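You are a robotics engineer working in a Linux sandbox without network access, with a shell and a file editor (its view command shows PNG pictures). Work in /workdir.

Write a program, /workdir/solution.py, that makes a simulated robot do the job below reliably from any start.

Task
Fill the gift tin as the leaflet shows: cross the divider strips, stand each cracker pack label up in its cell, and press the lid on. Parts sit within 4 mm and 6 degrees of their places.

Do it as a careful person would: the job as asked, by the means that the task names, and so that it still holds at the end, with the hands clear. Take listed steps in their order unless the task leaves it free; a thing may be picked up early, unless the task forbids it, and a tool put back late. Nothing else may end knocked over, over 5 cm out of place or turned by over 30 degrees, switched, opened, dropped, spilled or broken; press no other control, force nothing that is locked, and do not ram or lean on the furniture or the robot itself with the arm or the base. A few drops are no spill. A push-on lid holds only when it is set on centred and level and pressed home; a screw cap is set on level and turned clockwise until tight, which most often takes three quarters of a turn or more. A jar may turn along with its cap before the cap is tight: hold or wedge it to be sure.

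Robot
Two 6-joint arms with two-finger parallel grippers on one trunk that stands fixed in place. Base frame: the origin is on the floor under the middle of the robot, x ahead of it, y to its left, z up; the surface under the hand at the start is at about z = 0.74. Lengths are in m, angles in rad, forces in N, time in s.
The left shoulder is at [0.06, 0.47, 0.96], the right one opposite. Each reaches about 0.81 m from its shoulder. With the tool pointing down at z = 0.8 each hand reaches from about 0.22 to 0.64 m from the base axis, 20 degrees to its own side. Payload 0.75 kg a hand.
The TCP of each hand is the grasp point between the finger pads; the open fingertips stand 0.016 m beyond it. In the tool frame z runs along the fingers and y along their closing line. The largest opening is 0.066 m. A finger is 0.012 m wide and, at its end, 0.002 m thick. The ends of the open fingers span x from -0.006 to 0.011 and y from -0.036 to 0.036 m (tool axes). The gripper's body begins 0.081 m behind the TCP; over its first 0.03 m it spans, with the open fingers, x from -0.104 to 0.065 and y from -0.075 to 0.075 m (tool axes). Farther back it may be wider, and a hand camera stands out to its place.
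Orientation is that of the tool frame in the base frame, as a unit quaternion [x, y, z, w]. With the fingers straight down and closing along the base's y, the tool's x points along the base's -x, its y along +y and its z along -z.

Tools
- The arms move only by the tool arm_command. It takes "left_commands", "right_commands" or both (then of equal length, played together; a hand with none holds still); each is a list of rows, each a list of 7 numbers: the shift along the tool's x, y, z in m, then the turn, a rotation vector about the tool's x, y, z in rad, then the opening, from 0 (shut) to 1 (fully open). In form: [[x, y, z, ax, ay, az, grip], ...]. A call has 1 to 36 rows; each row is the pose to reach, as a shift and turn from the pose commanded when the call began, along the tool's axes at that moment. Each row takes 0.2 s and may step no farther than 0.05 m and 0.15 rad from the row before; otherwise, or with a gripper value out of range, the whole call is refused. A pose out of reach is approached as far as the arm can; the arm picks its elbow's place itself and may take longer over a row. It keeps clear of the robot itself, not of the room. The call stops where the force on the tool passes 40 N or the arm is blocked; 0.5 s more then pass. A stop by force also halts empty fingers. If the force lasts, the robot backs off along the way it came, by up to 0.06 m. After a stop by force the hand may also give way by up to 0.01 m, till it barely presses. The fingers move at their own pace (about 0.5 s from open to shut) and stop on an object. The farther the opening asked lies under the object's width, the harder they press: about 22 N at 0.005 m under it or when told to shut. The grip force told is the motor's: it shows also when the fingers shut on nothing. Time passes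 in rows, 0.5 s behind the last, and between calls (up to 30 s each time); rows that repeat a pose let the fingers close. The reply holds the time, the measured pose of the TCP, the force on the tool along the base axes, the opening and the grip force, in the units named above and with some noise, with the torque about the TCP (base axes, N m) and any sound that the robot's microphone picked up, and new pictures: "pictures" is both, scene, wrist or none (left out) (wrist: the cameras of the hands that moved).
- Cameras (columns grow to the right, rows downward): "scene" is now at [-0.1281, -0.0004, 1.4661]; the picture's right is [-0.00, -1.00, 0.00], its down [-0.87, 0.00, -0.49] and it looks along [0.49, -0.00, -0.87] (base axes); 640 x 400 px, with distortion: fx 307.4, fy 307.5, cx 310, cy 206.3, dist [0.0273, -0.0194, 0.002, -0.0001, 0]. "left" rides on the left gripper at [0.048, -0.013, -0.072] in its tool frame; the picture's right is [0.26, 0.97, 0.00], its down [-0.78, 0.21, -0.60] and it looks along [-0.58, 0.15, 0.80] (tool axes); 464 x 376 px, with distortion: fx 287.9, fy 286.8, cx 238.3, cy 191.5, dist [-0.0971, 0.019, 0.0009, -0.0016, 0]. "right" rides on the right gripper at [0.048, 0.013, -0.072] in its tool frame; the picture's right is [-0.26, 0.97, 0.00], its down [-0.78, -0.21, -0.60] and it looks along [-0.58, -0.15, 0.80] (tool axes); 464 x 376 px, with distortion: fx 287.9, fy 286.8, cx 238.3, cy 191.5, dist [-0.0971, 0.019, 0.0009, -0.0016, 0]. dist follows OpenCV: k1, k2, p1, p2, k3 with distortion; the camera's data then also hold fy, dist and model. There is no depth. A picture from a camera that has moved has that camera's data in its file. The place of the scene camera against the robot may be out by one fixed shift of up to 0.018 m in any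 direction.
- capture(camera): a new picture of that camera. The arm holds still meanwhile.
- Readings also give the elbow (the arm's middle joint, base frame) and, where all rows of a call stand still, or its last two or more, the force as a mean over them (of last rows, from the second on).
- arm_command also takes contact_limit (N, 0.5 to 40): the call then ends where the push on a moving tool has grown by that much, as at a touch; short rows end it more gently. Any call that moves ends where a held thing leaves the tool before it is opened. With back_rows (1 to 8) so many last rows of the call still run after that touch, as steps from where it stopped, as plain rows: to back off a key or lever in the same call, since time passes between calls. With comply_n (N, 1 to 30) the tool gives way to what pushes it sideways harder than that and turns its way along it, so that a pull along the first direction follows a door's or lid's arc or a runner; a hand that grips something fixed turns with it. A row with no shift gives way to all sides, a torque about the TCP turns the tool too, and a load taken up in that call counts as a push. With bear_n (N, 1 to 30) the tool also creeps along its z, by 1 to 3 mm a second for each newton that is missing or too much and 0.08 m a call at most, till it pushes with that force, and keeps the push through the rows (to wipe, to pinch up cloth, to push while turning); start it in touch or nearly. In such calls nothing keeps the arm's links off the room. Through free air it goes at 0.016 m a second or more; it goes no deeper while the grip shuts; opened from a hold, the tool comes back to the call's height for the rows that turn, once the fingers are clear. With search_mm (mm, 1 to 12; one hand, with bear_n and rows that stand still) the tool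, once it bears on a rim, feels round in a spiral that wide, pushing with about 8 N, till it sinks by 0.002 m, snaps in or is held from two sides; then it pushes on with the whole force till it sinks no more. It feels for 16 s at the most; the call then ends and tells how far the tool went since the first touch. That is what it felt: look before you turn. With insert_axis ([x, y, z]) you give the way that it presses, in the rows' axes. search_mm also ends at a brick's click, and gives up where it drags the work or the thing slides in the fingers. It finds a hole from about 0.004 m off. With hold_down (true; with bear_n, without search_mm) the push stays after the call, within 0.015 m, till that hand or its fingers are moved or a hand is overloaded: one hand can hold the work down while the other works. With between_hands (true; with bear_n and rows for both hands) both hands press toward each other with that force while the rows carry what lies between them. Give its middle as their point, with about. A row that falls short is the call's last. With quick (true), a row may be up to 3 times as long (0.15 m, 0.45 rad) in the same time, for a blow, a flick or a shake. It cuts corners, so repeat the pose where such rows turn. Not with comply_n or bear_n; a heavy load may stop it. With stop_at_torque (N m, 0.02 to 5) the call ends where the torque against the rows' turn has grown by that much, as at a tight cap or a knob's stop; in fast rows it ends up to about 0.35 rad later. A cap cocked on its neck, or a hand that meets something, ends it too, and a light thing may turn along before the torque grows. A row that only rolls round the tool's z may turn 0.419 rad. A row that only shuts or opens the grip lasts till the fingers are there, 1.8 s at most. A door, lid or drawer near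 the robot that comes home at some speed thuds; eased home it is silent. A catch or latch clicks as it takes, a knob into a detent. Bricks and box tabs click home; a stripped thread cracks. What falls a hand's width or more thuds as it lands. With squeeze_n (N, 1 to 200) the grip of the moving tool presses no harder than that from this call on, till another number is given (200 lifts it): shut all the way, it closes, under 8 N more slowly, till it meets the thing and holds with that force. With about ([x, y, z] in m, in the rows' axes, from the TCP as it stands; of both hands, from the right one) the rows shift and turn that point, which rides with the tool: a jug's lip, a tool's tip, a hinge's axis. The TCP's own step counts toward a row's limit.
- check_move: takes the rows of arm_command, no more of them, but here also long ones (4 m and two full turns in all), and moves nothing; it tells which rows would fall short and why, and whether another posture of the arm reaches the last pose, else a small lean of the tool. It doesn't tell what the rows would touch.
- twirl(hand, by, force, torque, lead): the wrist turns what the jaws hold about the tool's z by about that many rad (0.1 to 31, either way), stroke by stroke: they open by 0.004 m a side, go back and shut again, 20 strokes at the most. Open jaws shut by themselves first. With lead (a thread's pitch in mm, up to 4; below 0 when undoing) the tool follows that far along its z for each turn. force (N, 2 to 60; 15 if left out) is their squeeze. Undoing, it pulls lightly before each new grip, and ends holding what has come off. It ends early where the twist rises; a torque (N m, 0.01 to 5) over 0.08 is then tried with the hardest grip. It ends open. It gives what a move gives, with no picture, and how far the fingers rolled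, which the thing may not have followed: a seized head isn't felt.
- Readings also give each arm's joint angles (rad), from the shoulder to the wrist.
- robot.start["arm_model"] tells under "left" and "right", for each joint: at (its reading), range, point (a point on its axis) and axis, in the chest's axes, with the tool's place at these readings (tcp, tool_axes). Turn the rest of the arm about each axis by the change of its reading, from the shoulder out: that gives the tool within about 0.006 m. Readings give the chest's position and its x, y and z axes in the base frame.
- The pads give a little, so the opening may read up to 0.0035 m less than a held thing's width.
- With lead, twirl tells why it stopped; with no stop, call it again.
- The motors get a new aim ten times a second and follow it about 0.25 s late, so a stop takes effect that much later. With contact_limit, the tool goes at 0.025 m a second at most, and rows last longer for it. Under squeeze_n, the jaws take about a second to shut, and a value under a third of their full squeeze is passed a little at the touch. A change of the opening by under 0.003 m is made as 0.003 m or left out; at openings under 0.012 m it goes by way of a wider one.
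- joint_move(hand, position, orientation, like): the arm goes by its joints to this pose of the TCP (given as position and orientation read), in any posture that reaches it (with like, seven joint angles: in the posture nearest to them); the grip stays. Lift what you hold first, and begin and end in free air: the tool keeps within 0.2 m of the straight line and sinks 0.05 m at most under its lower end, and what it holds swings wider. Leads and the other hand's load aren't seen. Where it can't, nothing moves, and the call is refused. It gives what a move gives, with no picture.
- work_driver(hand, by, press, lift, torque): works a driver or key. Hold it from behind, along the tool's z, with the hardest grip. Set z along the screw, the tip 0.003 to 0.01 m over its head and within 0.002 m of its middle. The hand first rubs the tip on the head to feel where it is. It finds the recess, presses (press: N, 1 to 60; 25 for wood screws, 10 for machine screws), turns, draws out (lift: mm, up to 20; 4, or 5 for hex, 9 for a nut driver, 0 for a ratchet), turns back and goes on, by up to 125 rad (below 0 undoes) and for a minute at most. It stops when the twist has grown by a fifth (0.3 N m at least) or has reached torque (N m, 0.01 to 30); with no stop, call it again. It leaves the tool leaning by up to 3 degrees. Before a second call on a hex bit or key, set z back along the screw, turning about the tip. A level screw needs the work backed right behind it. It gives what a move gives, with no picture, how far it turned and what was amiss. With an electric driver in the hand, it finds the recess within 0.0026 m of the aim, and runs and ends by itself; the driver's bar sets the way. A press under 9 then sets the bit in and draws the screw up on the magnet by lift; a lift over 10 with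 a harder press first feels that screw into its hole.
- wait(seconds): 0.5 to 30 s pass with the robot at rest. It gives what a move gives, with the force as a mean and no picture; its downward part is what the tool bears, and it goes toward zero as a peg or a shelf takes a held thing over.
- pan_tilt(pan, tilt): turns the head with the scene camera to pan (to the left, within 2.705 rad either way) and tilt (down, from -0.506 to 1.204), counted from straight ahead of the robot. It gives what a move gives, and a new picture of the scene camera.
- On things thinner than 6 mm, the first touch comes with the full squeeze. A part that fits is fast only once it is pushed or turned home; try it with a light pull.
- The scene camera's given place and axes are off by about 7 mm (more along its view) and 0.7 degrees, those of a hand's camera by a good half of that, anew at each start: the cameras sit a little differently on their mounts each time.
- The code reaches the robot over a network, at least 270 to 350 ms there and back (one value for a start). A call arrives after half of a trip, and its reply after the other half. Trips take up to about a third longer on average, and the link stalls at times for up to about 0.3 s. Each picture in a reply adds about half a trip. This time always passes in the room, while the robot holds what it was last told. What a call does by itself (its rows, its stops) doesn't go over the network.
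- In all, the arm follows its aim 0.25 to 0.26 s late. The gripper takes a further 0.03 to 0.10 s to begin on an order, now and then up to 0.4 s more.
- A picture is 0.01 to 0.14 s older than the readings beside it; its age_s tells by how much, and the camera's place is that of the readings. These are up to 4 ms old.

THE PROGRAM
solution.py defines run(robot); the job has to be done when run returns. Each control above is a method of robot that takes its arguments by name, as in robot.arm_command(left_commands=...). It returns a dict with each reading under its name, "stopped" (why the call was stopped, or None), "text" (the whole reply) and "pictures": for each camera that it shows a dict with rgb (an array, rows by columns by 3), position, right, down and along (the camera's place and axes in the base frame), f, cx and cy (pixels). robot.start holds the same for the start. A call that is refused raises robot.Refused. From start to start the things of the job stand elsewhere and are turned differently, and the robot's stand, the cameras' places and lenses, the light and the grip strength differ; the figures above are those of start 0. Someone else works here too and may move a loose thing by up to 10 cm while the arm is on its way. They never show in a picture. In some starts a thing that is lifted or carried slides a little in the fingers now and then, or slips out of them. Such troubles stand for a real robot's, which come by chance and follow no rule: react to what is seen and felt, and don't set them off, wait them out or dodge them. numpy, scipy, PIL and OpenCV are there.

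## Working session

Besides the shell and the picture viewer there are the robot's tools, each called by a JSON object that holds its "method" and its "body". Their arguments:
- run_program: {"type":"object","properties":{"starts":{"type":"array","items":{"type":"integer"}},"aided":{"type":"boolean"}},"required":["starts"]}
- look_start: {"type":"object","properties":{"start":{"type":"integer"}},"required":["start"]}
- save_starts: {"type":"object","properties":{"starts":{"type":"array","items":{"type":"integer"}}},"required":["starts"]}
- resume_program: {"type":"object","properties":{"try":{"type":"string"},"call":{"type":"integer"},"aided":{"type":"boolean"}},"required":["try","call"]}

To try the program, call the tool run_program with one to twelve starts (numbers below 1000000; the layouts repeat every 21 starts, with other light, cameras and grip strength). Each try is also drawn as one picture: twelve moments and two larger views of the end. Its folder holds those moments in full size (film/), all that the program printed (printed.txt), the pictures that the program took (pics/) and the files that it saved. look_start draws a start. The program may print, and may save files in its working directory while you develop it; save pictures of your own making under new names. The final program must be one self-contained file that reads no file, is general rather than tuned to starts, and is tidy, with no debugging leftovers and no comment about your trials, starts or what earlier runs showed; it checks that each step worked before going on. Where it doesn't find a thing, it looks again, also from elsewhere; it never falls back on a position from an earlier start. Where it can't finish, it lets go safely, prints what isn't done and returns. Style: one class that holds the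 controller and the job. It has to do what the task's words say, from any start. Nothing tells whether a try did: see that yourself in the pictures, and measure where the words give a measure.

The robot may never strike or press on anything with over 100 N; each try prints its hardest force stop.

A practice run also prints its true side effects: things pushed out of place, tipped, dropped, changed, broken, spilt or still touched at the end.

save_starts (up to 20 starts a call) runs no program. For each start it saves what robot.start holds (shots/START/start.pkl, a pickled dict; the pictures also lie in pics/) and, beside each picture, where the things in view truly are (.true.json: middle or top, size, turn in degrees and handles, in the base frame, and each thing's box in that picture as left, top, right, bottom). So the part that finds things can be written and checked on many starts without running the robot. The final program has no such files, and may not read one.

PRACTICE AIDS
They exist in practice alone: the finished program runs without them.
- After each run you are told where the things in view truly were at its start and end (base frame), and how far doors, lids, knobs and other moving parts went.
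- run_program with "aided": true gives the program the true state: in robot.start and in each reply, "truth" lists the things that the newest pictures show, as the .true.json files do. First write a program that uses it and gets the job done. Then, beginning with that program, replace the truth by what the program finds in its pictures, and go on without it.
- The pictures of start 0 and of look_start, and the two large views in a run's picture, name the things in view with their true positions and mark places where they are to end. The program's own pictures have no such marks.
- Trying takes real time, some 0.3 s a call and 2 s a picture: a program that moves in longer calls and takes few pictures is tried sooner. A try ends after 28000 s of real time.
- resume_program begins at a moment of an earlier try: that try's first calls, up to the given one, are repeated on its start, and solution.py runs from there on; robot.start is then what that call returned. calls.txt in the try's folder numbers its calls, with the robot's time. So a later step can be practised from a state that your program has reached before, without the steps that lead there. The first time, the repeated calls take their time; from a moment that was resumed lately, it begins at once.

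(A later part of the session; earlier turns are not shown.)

View /workdir/tmp/m0.png

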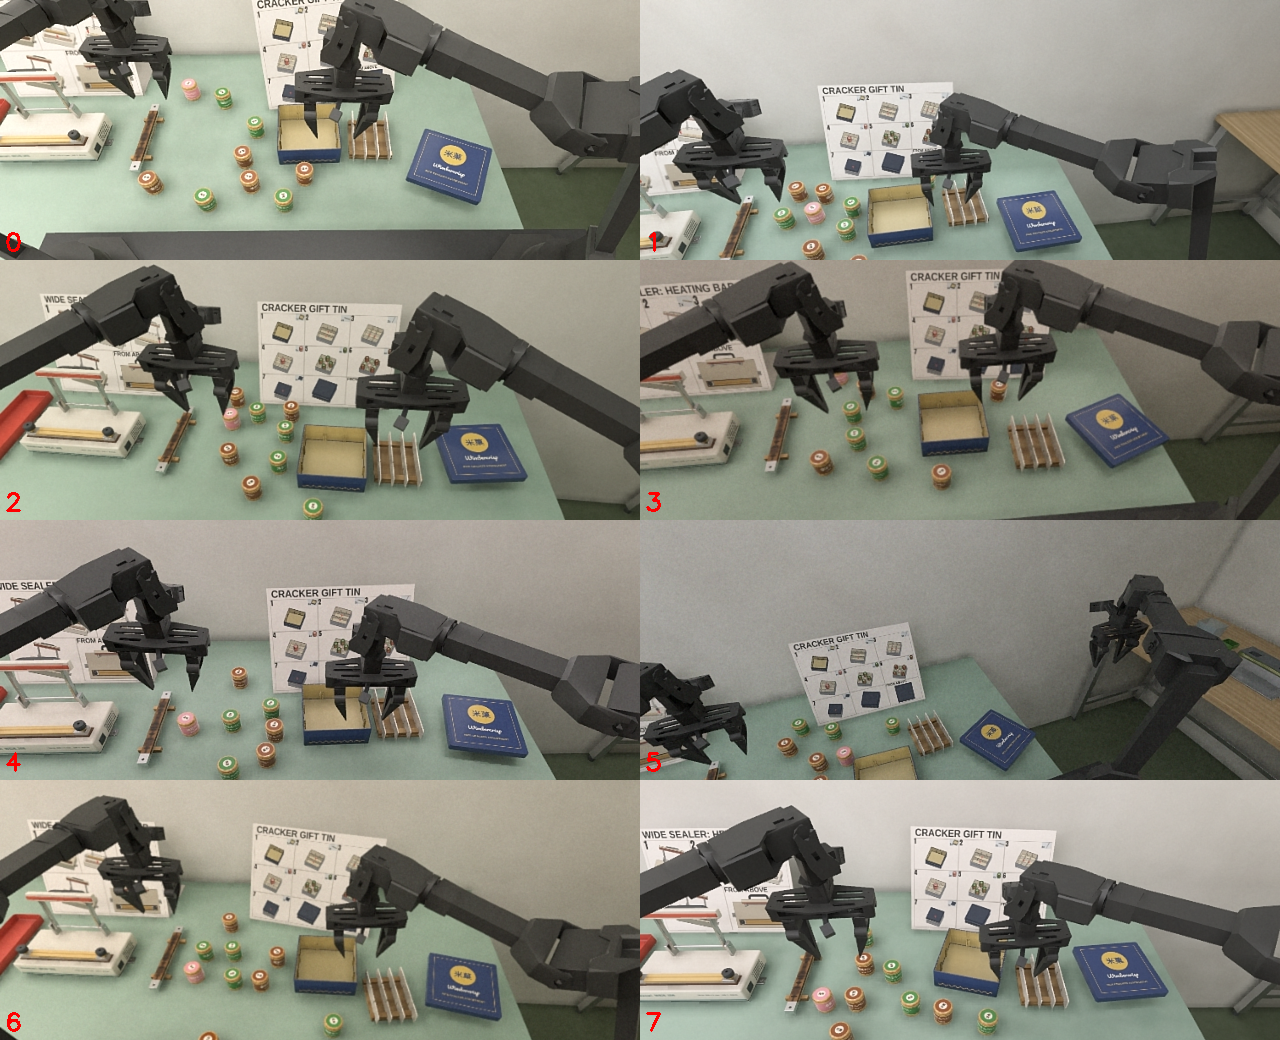

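View /workdir/tmp/m1.png

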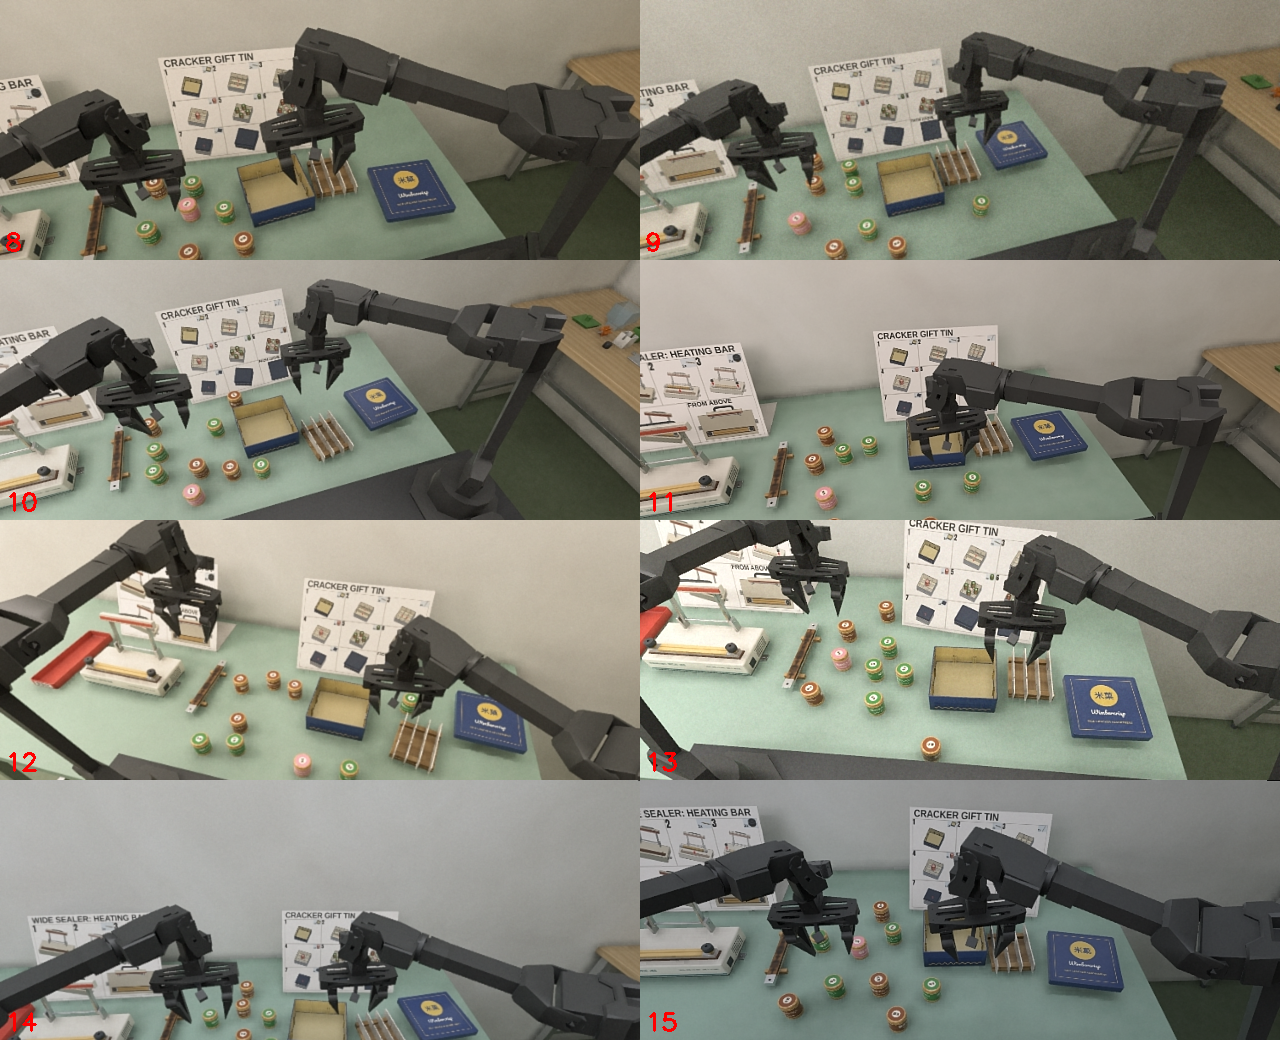

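View /workdir/tmp/m2.png

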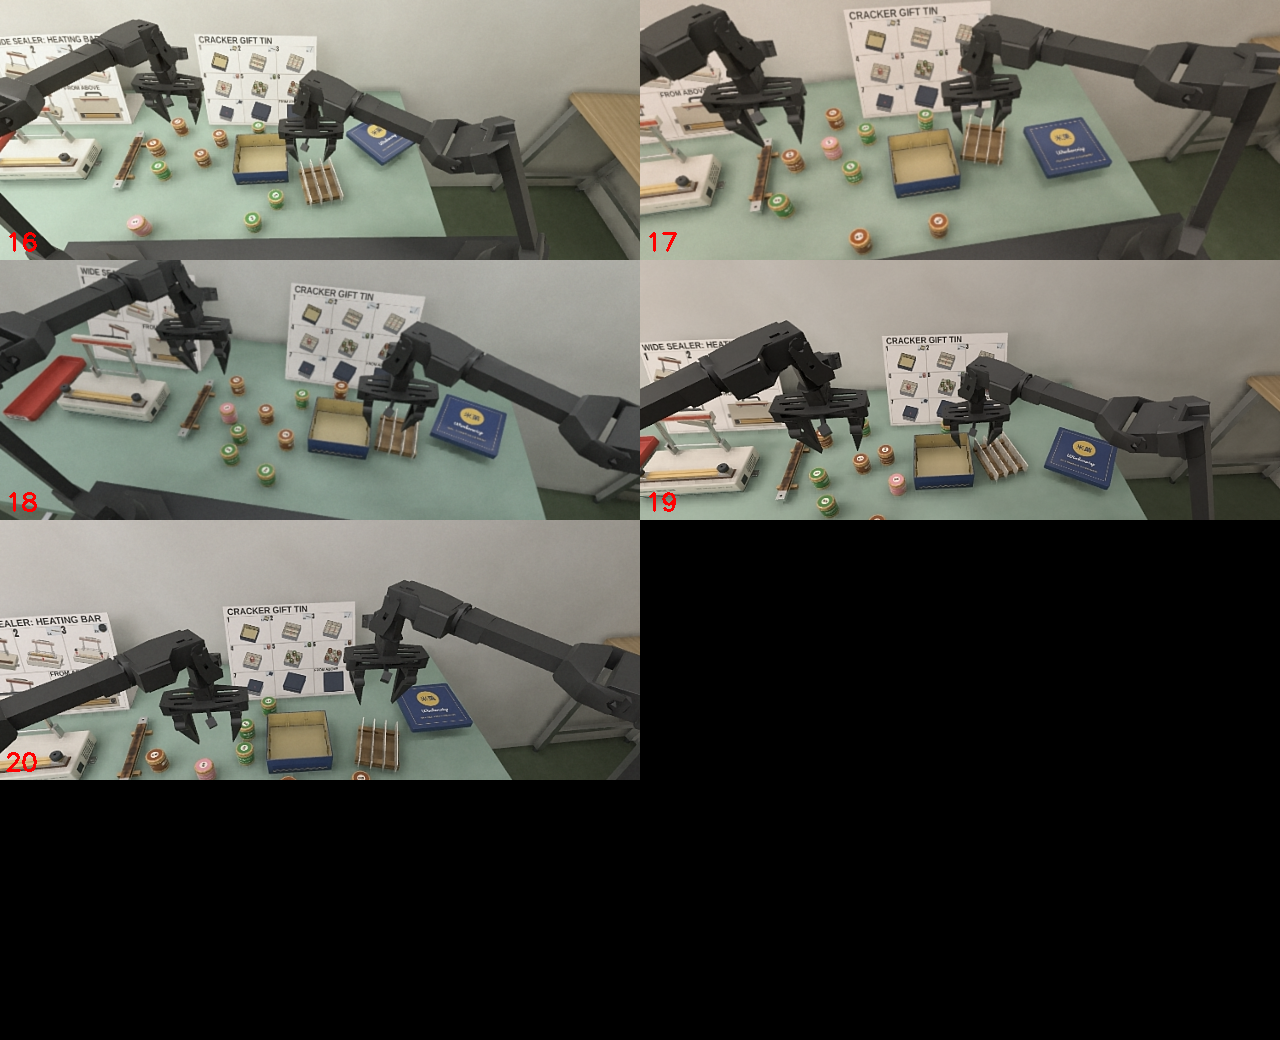

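{"method": "look_start", "body": {"start": 2}}

```text
time: 0.0
left_position: [0.3249, 0.2639, 1.0884]
left_orientation: [0.001, 1.0, 0.005, -0.005]
left_force: [0.6, 0.4, -1.0]
left_torque: [-0.04, -0.01, -0.01]
left_opening: 0.066
left_grasp_force: 0.0
left_joint angles: [0.661, -0.066, 0.0, 1.553, -0.002, 1.669, 0.66]
left_elbow: [0.0908, 0.446, 1.2629]
right_position: [0.2786, -0.0757, 1.0828]
right_orientation: [-0.002, 1.0, -0.007, -0.003]
right_force: [0.3, 0.4, 0.2]
right_torque: [0.05, -0.01, 0.02]
right_opening: 0.066
right_grasp_force: 0.1
right_joint angles: [1.065, 0.356, 0.0, 1.005, 0.0, 1.796, 1.059]
right_elbow: [0.1381, -0.3301, 1.22]
chest position: [0.0001, 0.0001, 0.9599]
chest axes: [[1.0, 0.0, 0.0], [0.0, 1.0, 0.0], [0.0, 0.0, 1.0]]
head pan, tilt: [0.119, 0.915]
pictures: runs/003_start2/pics/000_scene.png, runs/003_start2/pics/000_right.png, runs/003_start2/pics/000_left.png
```

View /workdir/runs/003_start2/pics/000_scene.png

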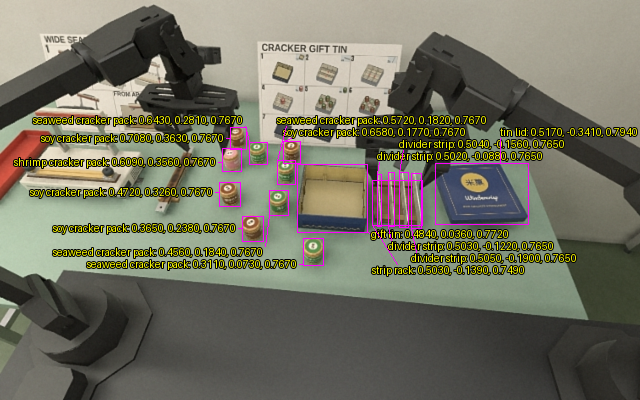

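```bash
cd /workdir; python3 - <<'E'
import pickle, numpy as np, cv2
from PIL import Image
ims=[]
for s in [0,2,13,16,17,12]:
    d=pickle.load(open(f'shots/{s}/start.pkl','rb'))
    ims.append(d['pictures']['right']['rgb'])
Image.fromarray(np.vstack([np.hstack(ims[:3]),np.hstack(ims[3:])])).save('tmp/a.png')
E
```

```text
(no output)
```

View /workdir/tmp/a.png

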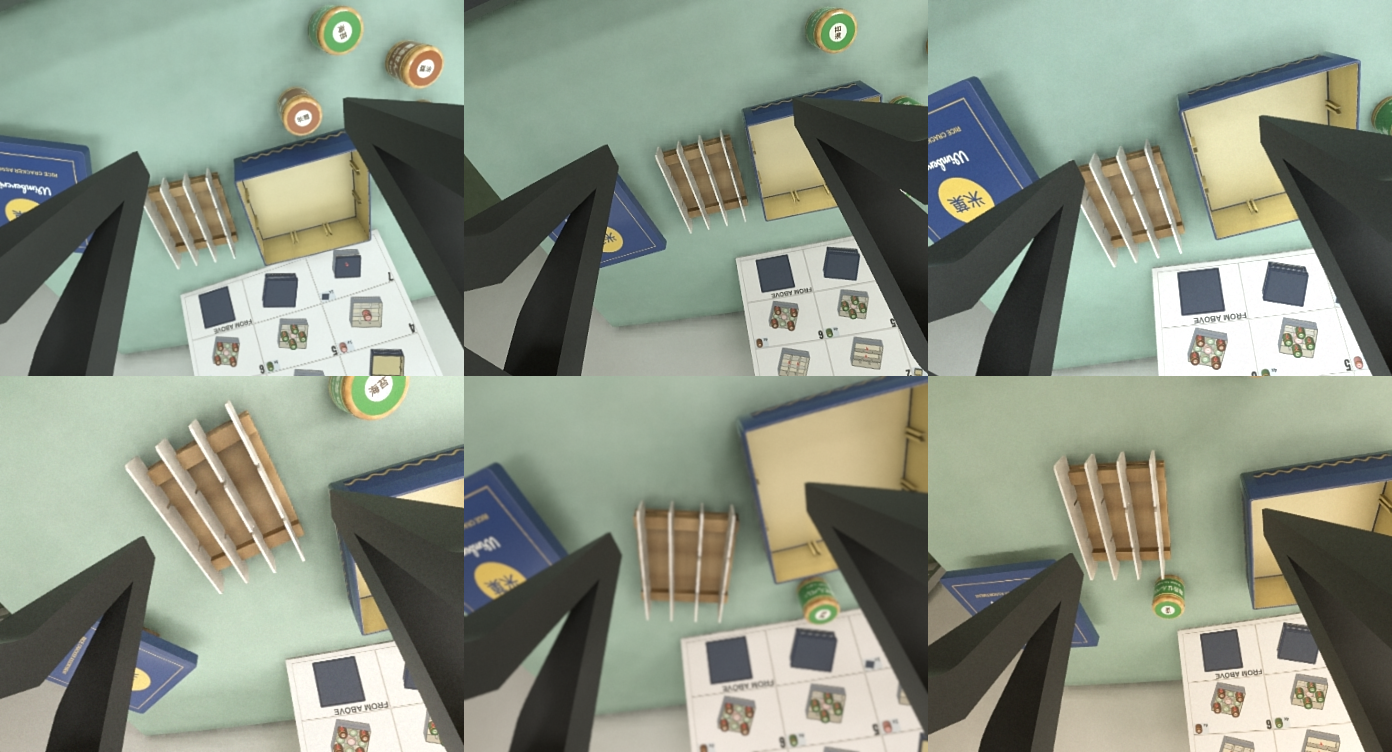

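```bash
cd /workdir; python3 - <<'E'
import pickle, numpy as np
for s in list(range(0,40,3)):
    d=pickle.load(open(f'shots/{s}/start.pkl','rb'))
    p=d['pictures']
    print(s,d['chest position'],d['head pan, tilt'],np.round(p['scene']['position'],3),p['scene']['f'],p['scene']['cx'],p['scene']['cy'],'|',p['left']['f'],p['left']['cx'],p['left']['cy'],p['left']['dist'][:2],p['right']['f'],p['right']['cx'], d['left_position'], d['right_position'], d['arm_model']['right']['point'][1])
    from scipy.spatial.transform import Rotation as Ro
    for h in ['left','right']:
        R=Ro.from_quat(d[h+'_orientation']).as_matrix()
        print('    ',h,np.round(R.T@(p[h]['position']-d[h+'_position']),4),np.round(R.T@p[h]['along'],3),np.round(R.T@p[h]['right'],3))
E
```

```text
0 [0.0001, 0.0, 0.9598] [-0.005, 1.056] [-0.128 -0.     1.466] 307.4 310.0 206.3 | 287.9 238.3 191.5 [-0.0971  0.019 ] 287.9 238.3 [0.4068, 0.3404, 1.0301] [0.2852, -0.0471, 1.0492] [0.06, -0.47, 0.0]
     left [ 0.0492 -0.0124 -0.0729] [-0.576  0.155  0.802] [ 0.257  0.966 -0.001]
     right [ 0.0474  0.0123 -0.0718] [-0.575 -0.153  0.803] [-0.257  0.966 -0.   ]
3 [-0.0, 0.0, 0.96] [-0.103, 0.977] [-0.122 -0.009  1.473] 335.2 310.0 206.3 | 287.9 238.3 191.5 [-0.0971  0.019 ] 287.9 238.3 [0.3242, 0.1399, 1.0552] [0.324, -0.1404, 1.0484] [0.06, -0.47, 0.0]
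     left [ 0.0492 -0.0122 -0.0732] [-0.575  0.154  0.804] [ 0.258  0.966 -0.   ]
     right [ 0.0475  0.0118 -0.0717] [-0.575 -0.152  0.804] [-0.254  0.967  0.001]
6 [0.0001, -0.0001, 0.9601] [0.052, 0.923] [-0.117  0.005  1.478] 314.5 310.0 206.3 | 287.9 238.3 191.5 [-0.0971  0.019 ] 287.9 238.3 [0.4205, 0.3856, 1.0462] [0.3474, -0.059, 1.008] [0.06, -0.47, 0.0]
     left [ 0.0489 -0.0127 -0.0729] [-0.577  0.153  0.802] [0.257 0.966 0.001]
     right [ 0.0475  0.0128 -0.0719] [-0.577 -0.153  0.802] [-0.256  0.967  0.   ]
9 [-0.0001, -0.0001, 0.9601] [-0.284, 0.922] [-0.12  -0.025  1.478] 304.4 310.0 206.3 | 287.9 238.3 191.5 [-0.0971  0.019 ] 287.9 238.3 [0.3742, 0.1848, 1.0048] [0.3659, -0.2007, 1.0317] [0.06, -0.47, 0.0]
     left [ 0.0484 -0.0136 -0.0732] [-0.576  0.153  0.803] [ 0.256  0.967 -0.001]
     right [ 0.0479  0.014  -0.0717] [-0.576 -0.153  0.803] [-0.257  0.966  0.   ]
12 [0.0002, 0.0, 0.96] [0.253, 0.906] [-0.119  0.023  1.479] 304.1 310.0 206.3 | 287.9 238.3 191.5 [-0.0971  0.019 ] 287.9 238.3 [0.3858, 0.4249, 1.086] [0.3478, -0.0526, 1.007] [0.06, -0.47, 0.0]
     left [ 0.0493 -0.0128 -0.0732] [-0.576  0.152  0.803] [0.257 0.966 0.001]
     right [ 0.0471  0.0131 -0.0717] [-0.577 -0.153  0.803] [-0.257  0.966  0.   ]
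15 [0.0, -0.0, 0.96] [-0.04, 0.925] [-0.117 -0.004  1.477] 338.8 310.0 206.3 | 287.9 238.3 191.5 [-0.0971  0.019 ] 287.9 238.3 [0.3539, 0.221, 0.9964] [0.2804, -0.0653, 1.0499] [0.06, -0.47, 0.0]
     left [ 0.0483 -0.0131 -0.0729] [-0.575  0.156  0.803] [ 0.258  0.966 -0.003]
     right [ 0.048   0.0134 -0.0722] [-0.576 -0.151  0.804] [-0.256  0.967 -0.002]
18 [-0.0, -0.0001, 0.9601] [0.164, 0.977] [-0.122  0.014  1.473] 302.5 310.0 206.3 | 287.9 238.3 191.5 [-0.0971  0.019 ] 287.9 238.3 [0.408, 0.3476, 1.032] [0.3442, -0.0723, 0.9909] [0.06, -0.47, 0.0]
     left [ 0.0483 -0.0137 -0.0734] [-0.576  0.152  0.803] [0.257 0.966 0.001]
     right [ 0.0481  0.0141 -0.0714] [-0.576 -0.154  0.803] [-0.257  0.966  0.001]
21 [0.0002, 0.0001, 0.96] [-0.07, 1.059] [-0.129 -0.006  1.466] 319.4 310.0 206.3 | 287.9 238.3 191.5 [-0.0971  0.019 ] 287.9 238.3 [0.3707, 0.2677, 1.037] [0.2799, -0.0699, 1.0495] [0.06, -0.47, 0.0]
     left [ 0.047  -0.0131 -0.0736] [-0.576  0.153  0.803] [ 0.256  0.967 -0.   ]
     right [ 0.0494  0.0135 -0.0717] [-0.577 -0.152  0.803] [-0.257  0.966 -0.001]
24 [0.0001, -0.0001, 0.9599] [-0.37, 1.073] [-0.135 -0.028  1.465] 263.7 310.0 206.3 | 287.9 238.3 191.5 [-0.0971  0.019 ] 287.9 238.3 [0.3229, 0.1428, 1.0403] [0.3829, -0.1645, 0.9619] [0.06, -0.47, 0.0]
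     left [ 0.0474 -0.0125 -0.073 ] [-0.577  0.151  0.802] [0.256 0.967 0.002]
     right [ 0.0496  0.0127 -0.0719] [-0.576 -0.154  0.803] [-0.258  0.966  0.   ]
27 [-0.0001, -0.0, 0.96] [-0.084, 1.124] [-0.135 -0.006  1.461] 266.5 310.0 206.3 | 287.9 238.3 191.5 [-0.0971  0.019 ] 287.9 238.3 [0.3831, 0.275, 1.057] [0.3492, -0.0424, 0.994] [0.06, -0.47, 0.0]
     left [ 0.0473 -0.0125 -0.0732] [-0.577  0.152  0.803] [ 0.255  0.967 -0.   ]
     right [ 0.0494  0.0125 -0.0717] [-0.576 -0.153  0.803] [-0.258  0.966 -0.001]
30 [-0.0, 0.0001, 0.96] [-0.234, 0.977] [-0.124 -0.02   1.473] 337.3 310.0 206.3 | 287.9 238.3 191.5 [-0.0971  0.019 ] 287.9 238.3 [0.3222, 0.1455, 1.0165] [0.3255, -0.1364, 1.0543] [0.06, -0.47, 0.0]
     left [ 0.0483 -0.0121 -0.0728] [-0.576  0.154  0.803] [ 0.258  0.966 -0.001]
     right [ 0.0481  0.0116 -0.0715] [-0.577 -0.152  0.803] [-0.255  0.967 -0.   ]
33 [0.0002, 0.0, 0.96] [0.183, 0.983] [-0.123  0.016  1.472] 307.4 310.0 206.3 | 287.9 238.3 191.5 [-0.0971  0.019 ] 287.9 238.3 [0.3813, 0.3458, 1.0904] [0.3505, -0.0287, 0.9839] [0.06, -0.47, 0.0]
     left [ 0.0479 -0.0122 -0.0732] [-0.576  0.152  0.804] [0.257 0.967 0.001]
     right [ 0.049   0.012  -0.0717] [-0.577 -0.154  0.802] [-0.258  0.966  0.001]
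36 [-0.0, -0.0002, 0.9602] [-0.209, 1.054] [-0.13  -0.016  1.466] 272.4 310.0 206.3 | 287.9 238.3 191.5 [-0.0971  0.019 ] 287.9 238.3 [0.3835, 0.2938, 1.0669] [0.3399, -0.0911, 1.0281] [0.06, -0.47, 0.0]
     left [ 0.0483 -0.0121 -0.0729] [-0.576  0.152  0.803] [ 0.255  0.967 -0.   ]
     right [ 0.0484  0.0121 -0.072 ] [-0.576 -0.154  0.803] [-0.258  0.966  0.001]
39 [-0.0002, -0.0001, 0.9601] [-0.058, 0.778] [-0.107 -0.006  1.491] 341.3 310.0 206.3 | 287.9 238.3 191.5 [-0.0971  0.019 ] 287.9 238.3 [0.4125, 0.3603, 1.0002] [0.3809, -0.639, 1.0419] [0.06, -0.47, 0.0]
     left [ 0.0477 -0.0129 -0.0728] [-0.577  0.152  0.803] [0.256 0.967 0.001]
     right [ 0.0489  0.0134 -0.0716] [-0.576 -0.153  0.803] [-0.256  0.967  0.   ]
```

```bash
mkdir -p /workdir/dev; cd /workdir; cat > dev/base.py <<'E'
import pickle
import numpy as np
import cv2
from scipy.spatial.transform import Rotation as Ro

def unit(v):
    v=np.asarray(v,float); return v/np.linalg.norm(v)
def rv(v): return Ro.from_rotvec(v).as_matrix()
def Rz(a): return rv([0,0,a])
def Ry(a): return rv([0,a,0])
def Rx(a): return rv([a,0,0])
def vr(R): return Ro.from_matrix(R).as_rotvec()
DOWN=np.diag([-1.,1,-1])
SH={'left':np.array([.06,.47,.96]),'right':np.array([.06,-.47,.96])}
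def tool(z,y):
    z=unit(z); y=np.asarray(y,float); y=unit(y-z*(y@z)); return np.column_stack([np.cross(y,z),y,z])
def ik(h,p,R):
    w=p-0.2*R[:,2]-SH[h]
    az=np.arctan2(w[1],w[0]); r=np.hypot(w[0],w[1]); d=np.hypot(r,w[2])
    a,b=0.3059,0.3
    if d>a+b: return None,d
    el=np.pi-np.arccos((a*a+b*b-d*d)/(2*a*b))
    up=np.arctan2(r,w[2])-np.arccos((a*a+d*d-b*b)/(2*a*d))
    M=(Rz(az)@Ry(up+el)).T@R
    q5=np.arctan2(M[1,2],M[0,2]); q6=np.arccos(np.clip(M[2,2],-1,1))
    N=(Rz(q5)@Ry(q6)).T@M
    q7=np.arctan2(N[1,0],N[0,0])
    s=1 if h=='right' else -1
    return np.array([s*az,up-0.1974,0,el+0.1974,s*q5,q6,s*q7]),d

class Dev:
    def __init__(s,robot):
        s.r=robot; s.last=robot.start; s.log=[]; s.n=0
        s.cmd={h:s.pose(h) for h in SH}
        s.grip={h:min(1,s.last[h+'_opening']/0.066) for h in SH}
        s.rec('start',robot.start)
    def rec(s,tag,o,**kw):
        s.last=o
        s.log.append(dict(tag=tag,o=o,cmd={h:(s.cmd[h][0].copy(),s.cmd[h][1].copy()) for h in SH},**kw))
        return o
    def save(s):
        pickle.dump(s.log,open('log.pkl','wb'))
    def pose(s,h):
        return np.array(s.last[h+'_position'],float),Ro.from_quat(s.last[h+'_orientation']).as_matrix()
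    def rows(s,h,p,R,grip,step,turn,n=None):
        p0,R0=s.cmd[h]
        d=R0.T@(p-p0); w=vr(R0.T@R)
        if n is None: n=max(1,int(np.ceil(max(np.linalg.norm(d)/step,np.linalg.norm(w)/turn))))
        return [[*(d*k/n),*(w*k/n),grip] for k in range(1,n+1)]
    def move(s,h,p=None,R=None,grip=None,step=0.04,turn=0.13,hold=0,tag='',pictures='none',**kw):
        p=s.cmd[h][0] if p is None else np.array(p,float)
        R=s.cmd[h][1] if R is None else R
        if grip is not None: s.grip[h]=grip
        rows=s.rows(h,p,R,s.grip[h],step,turn)
        if len(rows)+hold>36:
            p0,R0=s.cmd[h]
            o=s.move(h,(p+p0)/2,R0@rv(vr(R0.T@R)/2),None,step,turn,0,tag,**kw)
            if o['stopped']: return o
            return s.move(h,p,R,None,step,turn,hold,tag,pictures,**kw)
        rows+=[rows[-1]]*hold
        rows=[[float(x) for x in r] for r in rows]
        a={h+'_commands':rows,**kw}
        if pictures!='none': a['pictures']=pictures
        o=s.r.arm_command(**a)
        s.cmd[h]=(p,R)
        s.rec(tag or 'move',o,h=h)
        pm,Rm=s.pose(h)
        print(f"{tag:10s} {h[0]} t={o['time']:.1f} cmd={np.round(p,4)} err={np.round((pm-p)*1000,1)} rot={np.round(np.degrees(vr(Rm@R.T)),1)} F={o[h+'_force']} op={o[h+'_opening']} gf={o[h+'_grasp_force']} stop={o['stopped']}")
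        if o['stopped']: s.cmd[h]=s.pose(h)
        return o
    def cap(s,cam,tag=''):
        o=s.r.capture(camera=cam)
        if 'left_position' not in o: o={**s.last,**o}
        return s.rec(tag or 'cap',o)
    def find(s,name):
        return [t for t in s.truth if name in t['name']]
def cam_tool(h,at,frm,upv):
    """tool pose whose camera lies at frm and looks at at; tool -x roughly along upv"""
    sg=1 if h=='right' else -1
    al=unit([-.576,-.153*sg,.803]); c=np.array([.048,.013*sg,-.072])
    A=tool(al,[1,0,0]); B=tool(np.array(at)-frm,-np.array(upv,float))
    R=B@A.T
    return np.array(frm)-R@c,R
E
cat > dev/e1.py <<'E'
def run(robot):
    s=Dev(robot)
    try: go(s)
    finally: s.save()
def go(s):
    print(s.last.keys()); print(s.last['truth'])
    for h in SH:
        print(h,np.round(ik(h,*s.pose(h))[0],3),s.last[h+'_joint angles'])
    s.move('left',[0.25,0.5,1.1],DOWN)
    s.move('right',[0.25,-0.55,1.1],DOWN)
    o=s.r.pan_tilt(pan=0.0,tilt=0.75); s.rec('pt',o); print(o['text'])
    def look(tag,at,frm,up=(1,0,0),h='right'):
        p,R=cam_tool(h,np.array(at),np.array(frm),up)
        print(tag,np.round(p,3),np.round(R[:,2],2),ik(h,p,R))
        s.move(h,p,R,tag=tag,hold=1)
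        o=s.cap(h,tag); 
    look('tin',[0.484,0.036,0.76],[0.42,-0.02,1.05])
    print(s.last['text'])
    look('leaf',[0.78,0.03,0.86],[0.52,-0.06,1.02],(0,0,1))
    look('leaf2',[0.80,-0.03,0.92],[0.60,-0.08,1.02],(0,0,1))
    look('leaf3',[0.78,0.06,0.88],[0.58,-0.03,1.02],(0,0,1))
    look('tin2',[0.484,0.036,0.76],[0.43,-0.0,0.97])
    look('rack',[0.503,-0.139,0.76],[0.44,-0.14,0.96])
    look('rack2',[0.503,-0.139,0.76],[0.48,-0.28,0.96],(0.3,1,0))
    look('lid',[0.517,-0.341,0.79],[0.46,-0.34,1.05])
    look('lid2',[0.517,-0.341,0.77],[0.22,-0.34,0.95])
E
cat dev/base.py dev/e1.py > solution.py; python3 -c "import solution"
```

```text
(no output)
```

{"method": "run_program", "body": {"starts": [2], "aided": true}}

```text
start 2: the program ran to its end; ended at 32 s after 21 calls; force stops 0; side effects: none; picture: runs/004_start2/film.png
truly, at the start (base frame, m): gift tin middle [0.484, 0.036, 0.772], turned -90.0 degrees; divider strip middle [0.502, -0.088, 0.765], turned 2.0 degrees; divider strip middle [0.503, -0.122, 0.765], turned 2.0 degrees; divider strip middle [0.504, -0.156, 0.765], turned 2.0 degrees; divider strip middle [0.505, -0.19, 0.765], turned 2.0 degrees; seaweed cracker pack middle [0.456, 0.184, 0.767], turned -112.0 degrees; soy cracker pack middle [0.708, 0.363, 0.767], turned 105.0 degrees; soy cracker pack middle [0.472, 0.326, 0.767], turned 49.0 degrees; soy cracker pack middle [0.658, 0.177, 0.767], turned -7.0 degrees; seaweed cracker pack middle [0.311, 0.073, 0.767], turned -180.0 degrees; shrimp cracker pack middle [0.609, 0.356, 0.767], turned 104.0 degrees; seaweed cracker pack middle [0.572, 0.182, 0.767], turned -167.0 degrees; seaweed cracker pack middle [0.643, 0.281, 0.767], turned -175.0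 degrees; soy cracker pack middle [0.365, 0.238, 0.767], turned 138.0 degrees; tin lid middle [0.517, -0.341, 0.794], turned -82.0 degrees; strip rack middle [0.503, -0.139, 0.749], turned -88.0 degrees
truly, at the end (base frame, m): gift tin middle [0.484, 0.036, 0.772], turned -90.0 degrees; divider strip middle [0.502, -0.088, 0.765], turned 2.0 degrees; divider strip middle [0.503, -0.122, 0.765], turned 2.0 degrees; divider strip middle [0.504, -0.156, 0.765], turned 2.0 degrees; divider strip middle [0.505, -0.19, 0.765], turned 2.0 degrees; seaweed cracker pack middle [0.456, 0.184, 0.767], turned -112.0 degrees; soy cracker pack middle [0.708, 0.363, 0.767], turned 105.0 degrees; soy cracker pack middle [0.472, 0.326, 0.767], turned 49.0 degrees; soy cracker pack middle [0.658, 0.177, 0.767], turned -7.0 degrees; seaweed cracker pack middle [0.311, 0.073, 0.767], turned -180.0 degrees; shrimp cracker pack middle [0.609, 0.356, 0.767], turned 104.0 degrees; seaweed cracker pack middle [0.572, 0.182, 0.767], turned -167.0 degrees; seaweed cracker pack middle [0.643, 0.281, 0.767], turned -175.0 degrees; soy cracker pack middle [0.365, 0.238, 0.767], turned 138.0 degrees; tin lid middle [0.517, -0.341, 0.794], turned -82.0 degrees; thumb nut middle [0.48, 0.662, 0.817], turned -90.0 degrees
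0.752]
tin [ 0.436 -0.003  0.966] [-0.38  0.36 -0.85] (None, np.float64(0.6263868026376339))
tin        r t=10.9 cmd=[ 0.4357 -0.003   0.9656] err=[ -9.5 -26.5   7.9] rot=[-1.1 -1.3 -0.2] F=[-10.7, -8.4, -1.3] op=0.066 gf=0.0 stop=None
taken
leaf [ 0.59  -0.035  0.974] [ 0.33  0.31 -0.89] (None, np.float64(0.6258779230112852))
leaf       r t=12.4 cmd=[ 0.5898 -0.0351  0.9735] err=[-159.9    5.1   -0.3] rot=[  1.7  46.  -13.4] F=[-6.1, -5.8, 0.2] op=0.066 gf=0.0 stop=None
leaf2 [ 0.675 -0.061  0.979] [ 0.42  0.3  -0.86] (None, np.float64(0.6647088996688529))
leaf2      r t=14.6 cmd=[ 0.6749 -0.0605  0.9792] err=[-187.5  -13.6  -62.1] rot=[  1.7  46.2 -13.5] F=[9.1, 5.1, 2.8] op=0.066 gf=0.2 stop=None
leaf3 [0.646 0.    0.97 ] [ 0.26  0.32 -0.91] (None, np.float64(0.6967671282970687))
leaf3      r t=16.2 cmd=[6.455e-01 3.000e-04 9.705e-01] err=[-160.2  -68.3  -51. ] rot=[ -0.9  40.1 -22.8] F=[-8.6, -4.8, 1.1] op=0.066 gf=0.0 stop=None
tin2 [0.449 0.015 0.886] [-0.35  0.34 -0.87] (None, np.float64(0.6283049953342332))
tin2       r t=19.1 cmd=[0.4487 0.0151 0.8859] err=[-148.5   12.1   75.4] rot=[ -2.2  40.3 -22.4] F=[15.7, 17.7, -1.5] op=0.066 gf=0.1 stop=None
rack [ 0.464 -0.139  0.876] [-0.3   0.19 -0.93] (array([0.5636507 , 0.78980057, 0.        , 1.00229556, 0.32802436,
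       1.51165244, 0.54585029]), np.float64(0.5574964239850687))
rack       r t=21.5 cmd=[ 0.4635 -0.1389  0.8757] err=[-211.4   20.5   98.1] rot=[ -1.3  40.2 -22.8] F=[9.9, 9.2, -2.8] op=0.066 gf=0.0 stop=None
rack2 [ 0.487 -0.232  0.887] [-0.26  0.08 -0.96] (array([ 0.43371684,  0.69245443,  0.        ,  1.12465575,  0.18507153,
        1.53709119, -0.87169123]), np.float64(0.5419452045681826))
rack2      r t=25.1 cmd=[ 0.4867 -0.2319  0.8872] err=[-244.4   17.8   98.1] rot=[ -1.2  40.4 -22.7] F=[8.3, 7.1, -1.9] op=0.066 gf=0.0 stop=None
lid [ 0.476 -0.34   0.964] [-0.38  0.18 -0.91] (array([0.18805731, 0.5323504 , 0.        , 1.18159128, 0.26011504,
       1.77923079, 0.23557663]), np.float64(0.534014005336172))
lid        r t=28.8 cmd=[ 0.4759 -0.3396  0.964 ] err=[-229.9   20.   102.5] rot=[ -0.2  40.4 -22.3] F=[9.5, 3.1, -0.4] op=0.066 gf=0.1 stop=None
lid2 [ 0.293 -0.34   0.902] [ 0.39  0.18 -0.9 ] (array([ 0.54634709, -0.3982921 ,  0.        ,  2.60154525, -0.10294834,
        0.4945786 ,  0.58534887]), np.float64(0.21845096974262737))
lid2       r t=31.7 cmd=[ 0.2933 -0.3396  0.9022] err=[-216.1   88.6  229. ] rot=[ -1.1  39.9 -22.8] F=[-0.1, -2.8, -4.3] op=0.066 gf=0.0 stop=None
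```

```bash
cd /workdir; ls runs/004_start2 runs/004_start2/pics; head -c 5500 runs/004_start2/printed.txt | tail -c 3300; cat runs/004_start2/calls.txt | cut -c1-200; python3 - <<'E'
import pickle
L=pickle.load(open('runs/004_start2/log.pkl','rb'))
for e in L:
    if e['tag'] in('tin','leaf'): print(e['o']['text'][:1500]); print(e['o'].keys())
E
```

```text
runs/004_start2:
calls.txt
film
film.png
log.pkl
pics
printed.txt
solution.py

runs/004_start2/pics:
000_left.json
000_left.png
000_right.json
000_right.png
000_scene.json
000_scene.png
004_scene.json
004_scene.png
006_right.json
006_right.png
009_right.json
009_right.png
011_right.json
011_right.png
013_right.json
013_right.png
016_right.json
016_right.png
018_right.json
018_right.png
021_right.json
021_right.png
023_right.json
023_right.png
026_right.json
026_right.png
racker pack', 'centre': [0.643, 0.281, 0.767], 'size': [0.049, 0.049, 0.054], 'yaw': -175.0, 'tilt': 0, 'foot_top_z': [0.74, 0.794]}, {'name': 'soy cracker pack', 'centre': [0.365, 0.238, 0.767], 'size': [0.049, 0.049, 0.054], 'yaw': 138.0, 'tilt': 0, 'foot_top_z': [0.74, 0.794]}, {'name': 'tin lid', 'centre': [0.517, -0.341, 0.794], 'size': [0.186, 0.186, 0.017], 'yaw': -82.0, 'tilt': 0, 'foot_top_z': [0.786, 0.803]}, {'name': 'strip rack', 'centre': [0.503, -0.139, 0.749], 'size': [0.124, 0.14, 0.018], 'yaw': -88.0, 'tilt': 0, 'foot_top_z': [0.74, 0.758]}]
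left [ 0.662 -0.068  0.     1.555 -0.002  1.668  0.66 ] [0.661, -0.066, 0.0, 1.553, -0.002, 1.669, 0.66]
right [ 1.065  0.355  0.     1.007 -0.002  1.795  1.061] [1.065, 0.356, 0.0, 1.005, 0.0, 1.796, 1.059]
           l t=2.1 cmd=[0.25 0.5  1.1 ] err=[ 2.7 -1.2 -1. ] rot=[-0.2 -0.5  0.3] F=[8.0, 0.3, 3.8] op=0.066 gf=0.1 stop=None
           r t=5.3 cmd=[ 0.25 -0.55  1.1 ] err=[-2.7  0.3 -5.1] rot=[ 1.3  0.6 -0.1] F=[-5.5, 2.3, -5.1] op=0.066 gf=0.1 stop=None
time: 6.8
left_position: [0.2515, 0.4995, 1.0988]
left_orientation: [-0.002, 1.0, -0.003, 0.002]
left_force: [5.5, -0.1, 2.8]
left_torque: [0.13, -0.21, 0.04]
left_opening: 0.066
left_grasp_force: 0.1
left_joint angles: [-0.159, -0.538, 0.0, 1.939, 0.005, 1.737, -0.155]
left_elbow: [-0.0409, 0.4538, 1.2478]
right_position: [0.2473, -0.5506, 1.095]
right_orientation: [0.001, 1.0, 0.011, -0.005]
right_force: [-2.8, 2.6, -3.3]
right_torque: [0.0, 0.27, -0.03]
right_opening: 0.066
right_grasp_force: 0.1
right_joint angles: [-0.422, -0.494, 0.0, 1.923, 0.016, 1.73, -0.419]
right_elbow: [-0.0222, -0.4331, 1.2519]
chest position: [0.0001, 0.0001, 0.9599]
chest axes: [[1.0, 0.0, 0.0], [0.0, 1.0, 0.0], [0.0, 0.0, 1.0]]
head pan, tilt: [-0.002, 0.752]
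tin [ 0.436 -0.003  0.966] [-0.38  0.36 -0.85] (None, np.float64(0.6263868026376339))
tin        r t=10.9 cmd=[ 0.4357 -0.003   0.9656] err=[ -9.5 -26.5   7.9] rot=[-1.1 -1.3 -0.2] F=[-10.7, -8.4, -1.3] op=0.066 gf=0.0 stop=None
taken
leaf [ 0.59  -0.035  0.974] [ 0.33  0.31 -0.89] (None, np.float64(0.6258779230112852))
leaf       r t=12.4 cmd=[ 0.5898 -0.0351  0.9735] err=[-159.9    5.1   -0.3] rot=[  1.7  46.  -13.4] F=[-6.1, -5.8, 0.2] op=0.066 gf=0.0 stop=None
leaf2 [ 0.675 -0.061  0.979] [ 0.42  0.3  -0.86] (None, np.float64(0.6647088996688529))
leaf2      r t=14.6 cmd=[ 0.6749 -0.0605  0.9792] err=[-187.5  -13.6  -62.1] rot=[  1.7  46.2 -13.5] F=[9.1, 5.1, 2.8] op=0.066 gf=0.2 stop=None
leaf3 [0.646 0.    0.97 ] [ 0.26  0.32 -0.91] (None, np.float64(0.6967671282970687))
leaf3      r t=16.2 cmd=[6.455e-01 3.000e-04 9.705e-01] err=[-160.2  -68.3  -51. ] rot=[ -0.9  40.1 -22.8] F=[-8.6, -4.8, 1.1] op=0.066 gf=0.0 stop=None
tin2 [0.449 0.015 0.886] [-0.35  0.34 -0.87] (None, np.float64(0.6283049953342332))
tin2       r t=19.1 cmd=[0.4487 0.0151 0.8859] err=[-148.5   12.1   75.4] rot=[ -2.2  40.3 -22.4] F=[15.7, 17.7, -1.5] op=0.066 gf=0.1 stop=None
rack [ 0.464 -0.139  0.876] [-0.3   0.19 -0.93] (array([0.5636507 , 0.78980057, 0.        , 1.00229556, 0.32802436,
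       1.51165244, 0.54585029]), np.float64(0.5574964239850687))
rack       r t=21.5 cmd=[ 0.4635 -0.1389  0.8757] err=[-211.4   20.5   98.1] rot=[ -1.3  40.2 -22.8] F=[9.9, 9.2, -2.8] op=0.066 gf=0.0 stop=None
rack2 [ 0.487 -0.232  1 2.1 s arm_command
2 5.3 s arm_command
3 6.8 s pan_tilt
4 10.9 s arm_command
5 11.2 s capture
6 12.4 s arm_command
7 12.8 s capture
8 14.6 s arm_command
9 14.9 s capture
10 16.2 s arm_command
11 16.5 s capture
12 19.1 s arm_command
13 19.5 s capture
14 21.5 s arm_command
15 21.8 s capture
16 25.1 s arm_command
17 25.4 s capture
18 28.8 s arm_command
19 29.1 s capture
20 31.7 s arm_command
21 32.0 s capture
time: 10.9
left_position: [0.2511, 0.4994, 1.0986]
left_orientation: [-0.002, 1.0, -0.003, 0.002]
left_force: [5.5, 0.2, 1.7]
left_torque: [0.1, -0.16, 0.0]
left_opening: 0.066
left_grasp_force: 0.0
left_joint angles: [-0.159, -0.539, 0.0, 1.941, 0.005, 1.738, -0.155]
left_elbow: [-0.0409, 0.4538, 1.2478]
right_position: [0.4262, -0.0295, 0.9735]
right_orientation: [0.001, 0.966, 0.176, -0.188]
right_force: [-10.7, -8.4, -1.3]
right_torque: [0.1, -0.3, -0.18]
right_opening: 0.066
right_grasp_force: 0.0
right_joint angles: [0.703, 1.012, 0.0, 0.295, 0.541, 1.855, 0.853]
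right_elbow: [0.2782, -0.2848, 1.069]
right hand out of reach, approached as far as the arm can: row 15 (row 15: the arm is stretched; short by 0.029 m and 0.035 rad)
right joints allow a turn about the tool's z of: [2.094, -3.84]
chest position: [0.0001, 0.0001, 0.9599]
chest axes: [[1.0, 0.0, 0.0], [0.0, 1.0, 0.0], [0.0, 0.0, 1.0]]
head pan, tilt: [-0.002, 0.752]
dict_keys(['stopped', 'text', 'time', 'left_position', 'left_orientation', 'left_force', 'left_torque', 'left_opening', 'left_grasp_force', 'left_joint angles', 'left_elbow', 'right_position', 'right_orientation', 'right_force', 'right_torque', 'right_opening', 'right_grasp_force', 'right_joint angles', 'right_elbow', 'right hand out of reach, approached as far as the arm can', "right joints allow a turn about the tool's z of", 'chest position', 'chest axes', 'head pan, tilt', 'truth', 'pictures'])
taken
dict_keys(['stopped', 'text', 'time', 'left_position', 'left_orientation', 'left_force', 'left_torque', 'left_opening', 'left_grasp_force', 'left_joint angles', 'left_elbow', 'right_position', 'right_orientation', 'right_force', 'right_torque', 'right_opening', 'right_grasp_force', 'right_joint angles', 'right_elbow', 'right hand out of reach, approached as far as the arm can', "right joints allow a turn about the tool's z of", 'chest position', 'chest axes', 'head pan, tilt', 'truth', 'pictures', 'taken'])
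time: 12.4
left_position: [0.251, 0.4992, 1.0985]
left_orientation: [-0.002, 1.0, -0.003, 0.002]
left_force: [5.0, 0.1, 1.1]
left_torque: [0.07, -0.14, 0.01]
left_opening: 0.066
left_grasp_force: 0.0
left_joint angles: [-0.159, -0.539, 0.0, 1.941, 0.005, 1.738, -0.155]
left_elbow: [-0.0419, 0.454, 1.248]
right_position: [0.4299, -0.03, 0.9732]
right_orientation: [-0.005, 0.968, 0.177, -0.178]
right_force: [-6.1, -5.8, 0.2]
right_torque: [0.27, -0.09, -0.12]
right_opening: 0.066
right_grasp_force: 0.0
right_joint angles: [0.702, 1.028, 0.0, 0.26, 0.532, 1.864, 0.845]
right_elbow: [0.2801, -0.2839, 1.0641]
right hand out of reach, approached as far as the arm can: row 1 (row 1: the arm is stretched; short by 0.018 m and 0.087 rad)
right joints allow a turn about the tool's z of: [2.094, -3.84]
chest position: [0.0001, 0.0001, 0.9599]
chest axes: [[1.0, 0.0, 0.0], [0.0, 1.0, 0.0], [0.0, 0.0, 1.0]]
head pan, tilt: [-0.002, 0.752]
dict_keys(['stopped', 'text', 'time', 'left_position', 'left_orientation', 'left_force', 'left_torque', 'left_opening', 'left_grasp_force', 'left_joint angles', 'left_elbow', 'right_position', 'right_orientation', 'right_force', 'right_torque', 'right_opening', 'right_grasp_force', 'right_joint angles', 'right_elbow', 'right hand out of reach, approached as far as the arm can', "right joints allow a turn about the tool's z of", 'chest position', 'chest axes', 'head pan, tilt', 'truth', 'pictures'])
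taken
dict_keys(['stopped', 'text', 'time', 'left_position', 'left_orientation', 'left_force', 'left_torque', 'left_opening', 'left_grasp_force', 'left_joint angles', 'left_elbow', 'right_position', 'right_orientation', 'right_force', 'right_torque', 'right_opening', 'right_grasp_force', 'right_joint angles', 'right_elbow', 'right hand out of reach, approached as far as the arm can', "right joints allow a turn about the tool's z of", 'chest position', 'chest axes', 'head pan, tilt', 'truth', 'pictures', 'taken'])
```

```bash
cd /workdir; python3 - <<'E'
import re
s=open('dev/base.py').read()
s=s.replace("        if o['stopped']: s.cmd[h]=s.pose(h)","        if 'out of reach' in o['text']: print('REACH',[l for l in o['text'].split('\\n') if 'reach' in l])\n        if o['stopped'] or 'out of reach' in o['text']: s.cmd[h]=s.pose(h)")
s+='''
def lean(h,p,y,dmax=0.585,extra=0):
    """tool pose at p, leaning outward from the shoulder just enough"""
    p=np.array(p,float); out=p-SH[h]; out[2]=0; out=unit(out)
    for a in np.arange(extra,1.5,0.02):
        z=out*np.sin(a)-np.array([0,0,1])*np.cos(a)
        if np.linalg.norm(p-0.2*z-SH[h])<dmax: break
    return p,tool(z,y)
'''
open('dev/base.py','w').write(s)
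E
cat > dev/e1.py <<'E'
def run(robot):
    s=Dev(robot)
    try: go(s)
    finally: s.save()
def go(s):
    s.move('left',[0.25,0.5,1.1],DOWN)
    s.move('right',[0.25,-0.55,1.1],DOWN)
    o=s.r.pan_tilt(pan=0.0,tilt=0.75); s.rec('pt',o)
    def at(tag,p,R,h='right'):
        print(tag,np.round(p,3),np.round(R[:,2],2),ik(h,np.array(p),R)[1])
        s.move(h,p,R,tag=tag,hold=1)
        o=s.cap(h,tag)
    def look(tag,a,frm,up=(1,0,0),h='right'):
        at(tag,*cam_tool(h,np.array(a),np.array(frm),up),h)
    look('lid',[0.517,-0.341,0.79],[0.46,-0.34,1.05])
    look('lid2',[0.517,-0.341,0.76],[0.26,-0.40,0.89])
    look('lid',[0.517,-0.341,0.79],[0.40,-0.34,1.0])
    look('rack',[0.503,-0.139,0.76],[0.44,-0.14,0.96])
    look('rack2',[0.503,-0.139,0.76],[0.48,-0.27,0.93],(0.3,1,0))
    look('rack3',[0.503,-0.139,0.76],[0.36,-0.14,0.90])
    look('tin',[0.484,0.036,0.76],[0.40,-0.04,0.98],(1,1,0))
    look('tin2',[0.50,0.036,0.76],[0.42,0.02,0.92],(1,0.5,0))
    at('leaf',[0.60,-0.02,0.95],tool([0.75,0.25,-0.6],[0,1,0]))
    at('leaf2',[0.64,-0.05,0.93],tool([0.8,0.3,-0.5],[0,1,0]))
    at('leaf3',[0.60,0.02,0.93],tool([0.7,0.45,-0.5],[0,1,0]))
E
cat dev/base.py dev/e1.py > solution.py; python3 -c "import solution"
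cat > dev/show.py <<'E'
import pickle,sys,numpy as np,cv2
from PIL import Image
def load(run): return pickle.load(open(f'/workdir/runs/{run}/log.pkl','rb'))
def sheet(ims,cols,path,scale=1):
    if scale!=1: ims=[cv2.resize(i,None,fx=scale,fy=scale,interpolation=cv2.INTER_CUBIC if scale>1 else cv2.INTER_AREA) for i in ims]
    H=max(i.shape[0] for i in ims); W=max(i.shape[1] for i in ims)
    rows=-(-len(ims)//cols); out=np.zeros((rows*H,cols*W,3),np.uint8)
    for k,i in enumerate(ims):
        out[k//cols*H:k//cols*H+i.shape[0],k%cols*W:k%cols*W+i.shape[1]]=i
    Image.fromarray(out).save(path)
def pics(L):
    out=[]
    for e in L:
        for c,p in (e['o'].get('pictures') or {}).items():
            out.append((e['tag'],c,p,e))
    return out
if __name__=='__main__':
    P=pics(load(sys.argv[1]))
    idx=eval(sys.argv[2]) if len(sys.argv)>2 else range(len(P))
    cols=int(sys.argv[3]) if len(sys.argv)>3 else 3
    sc=float(sys.argv[4]) if len(sys.argv)>4 else 1
    ims=[]
    for i in idx:
        t,c,p,e=P[i]; im=p['rgb'].copy(); cv2.putText(im,f'{i} {t}',(3,12),0,0.4,(255,0,0),1); ims.append(im)
    sheet(ims,cols,'/workdir/tmp/a.png',sc); print(len(P))
E
```

```text
(no output)
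```

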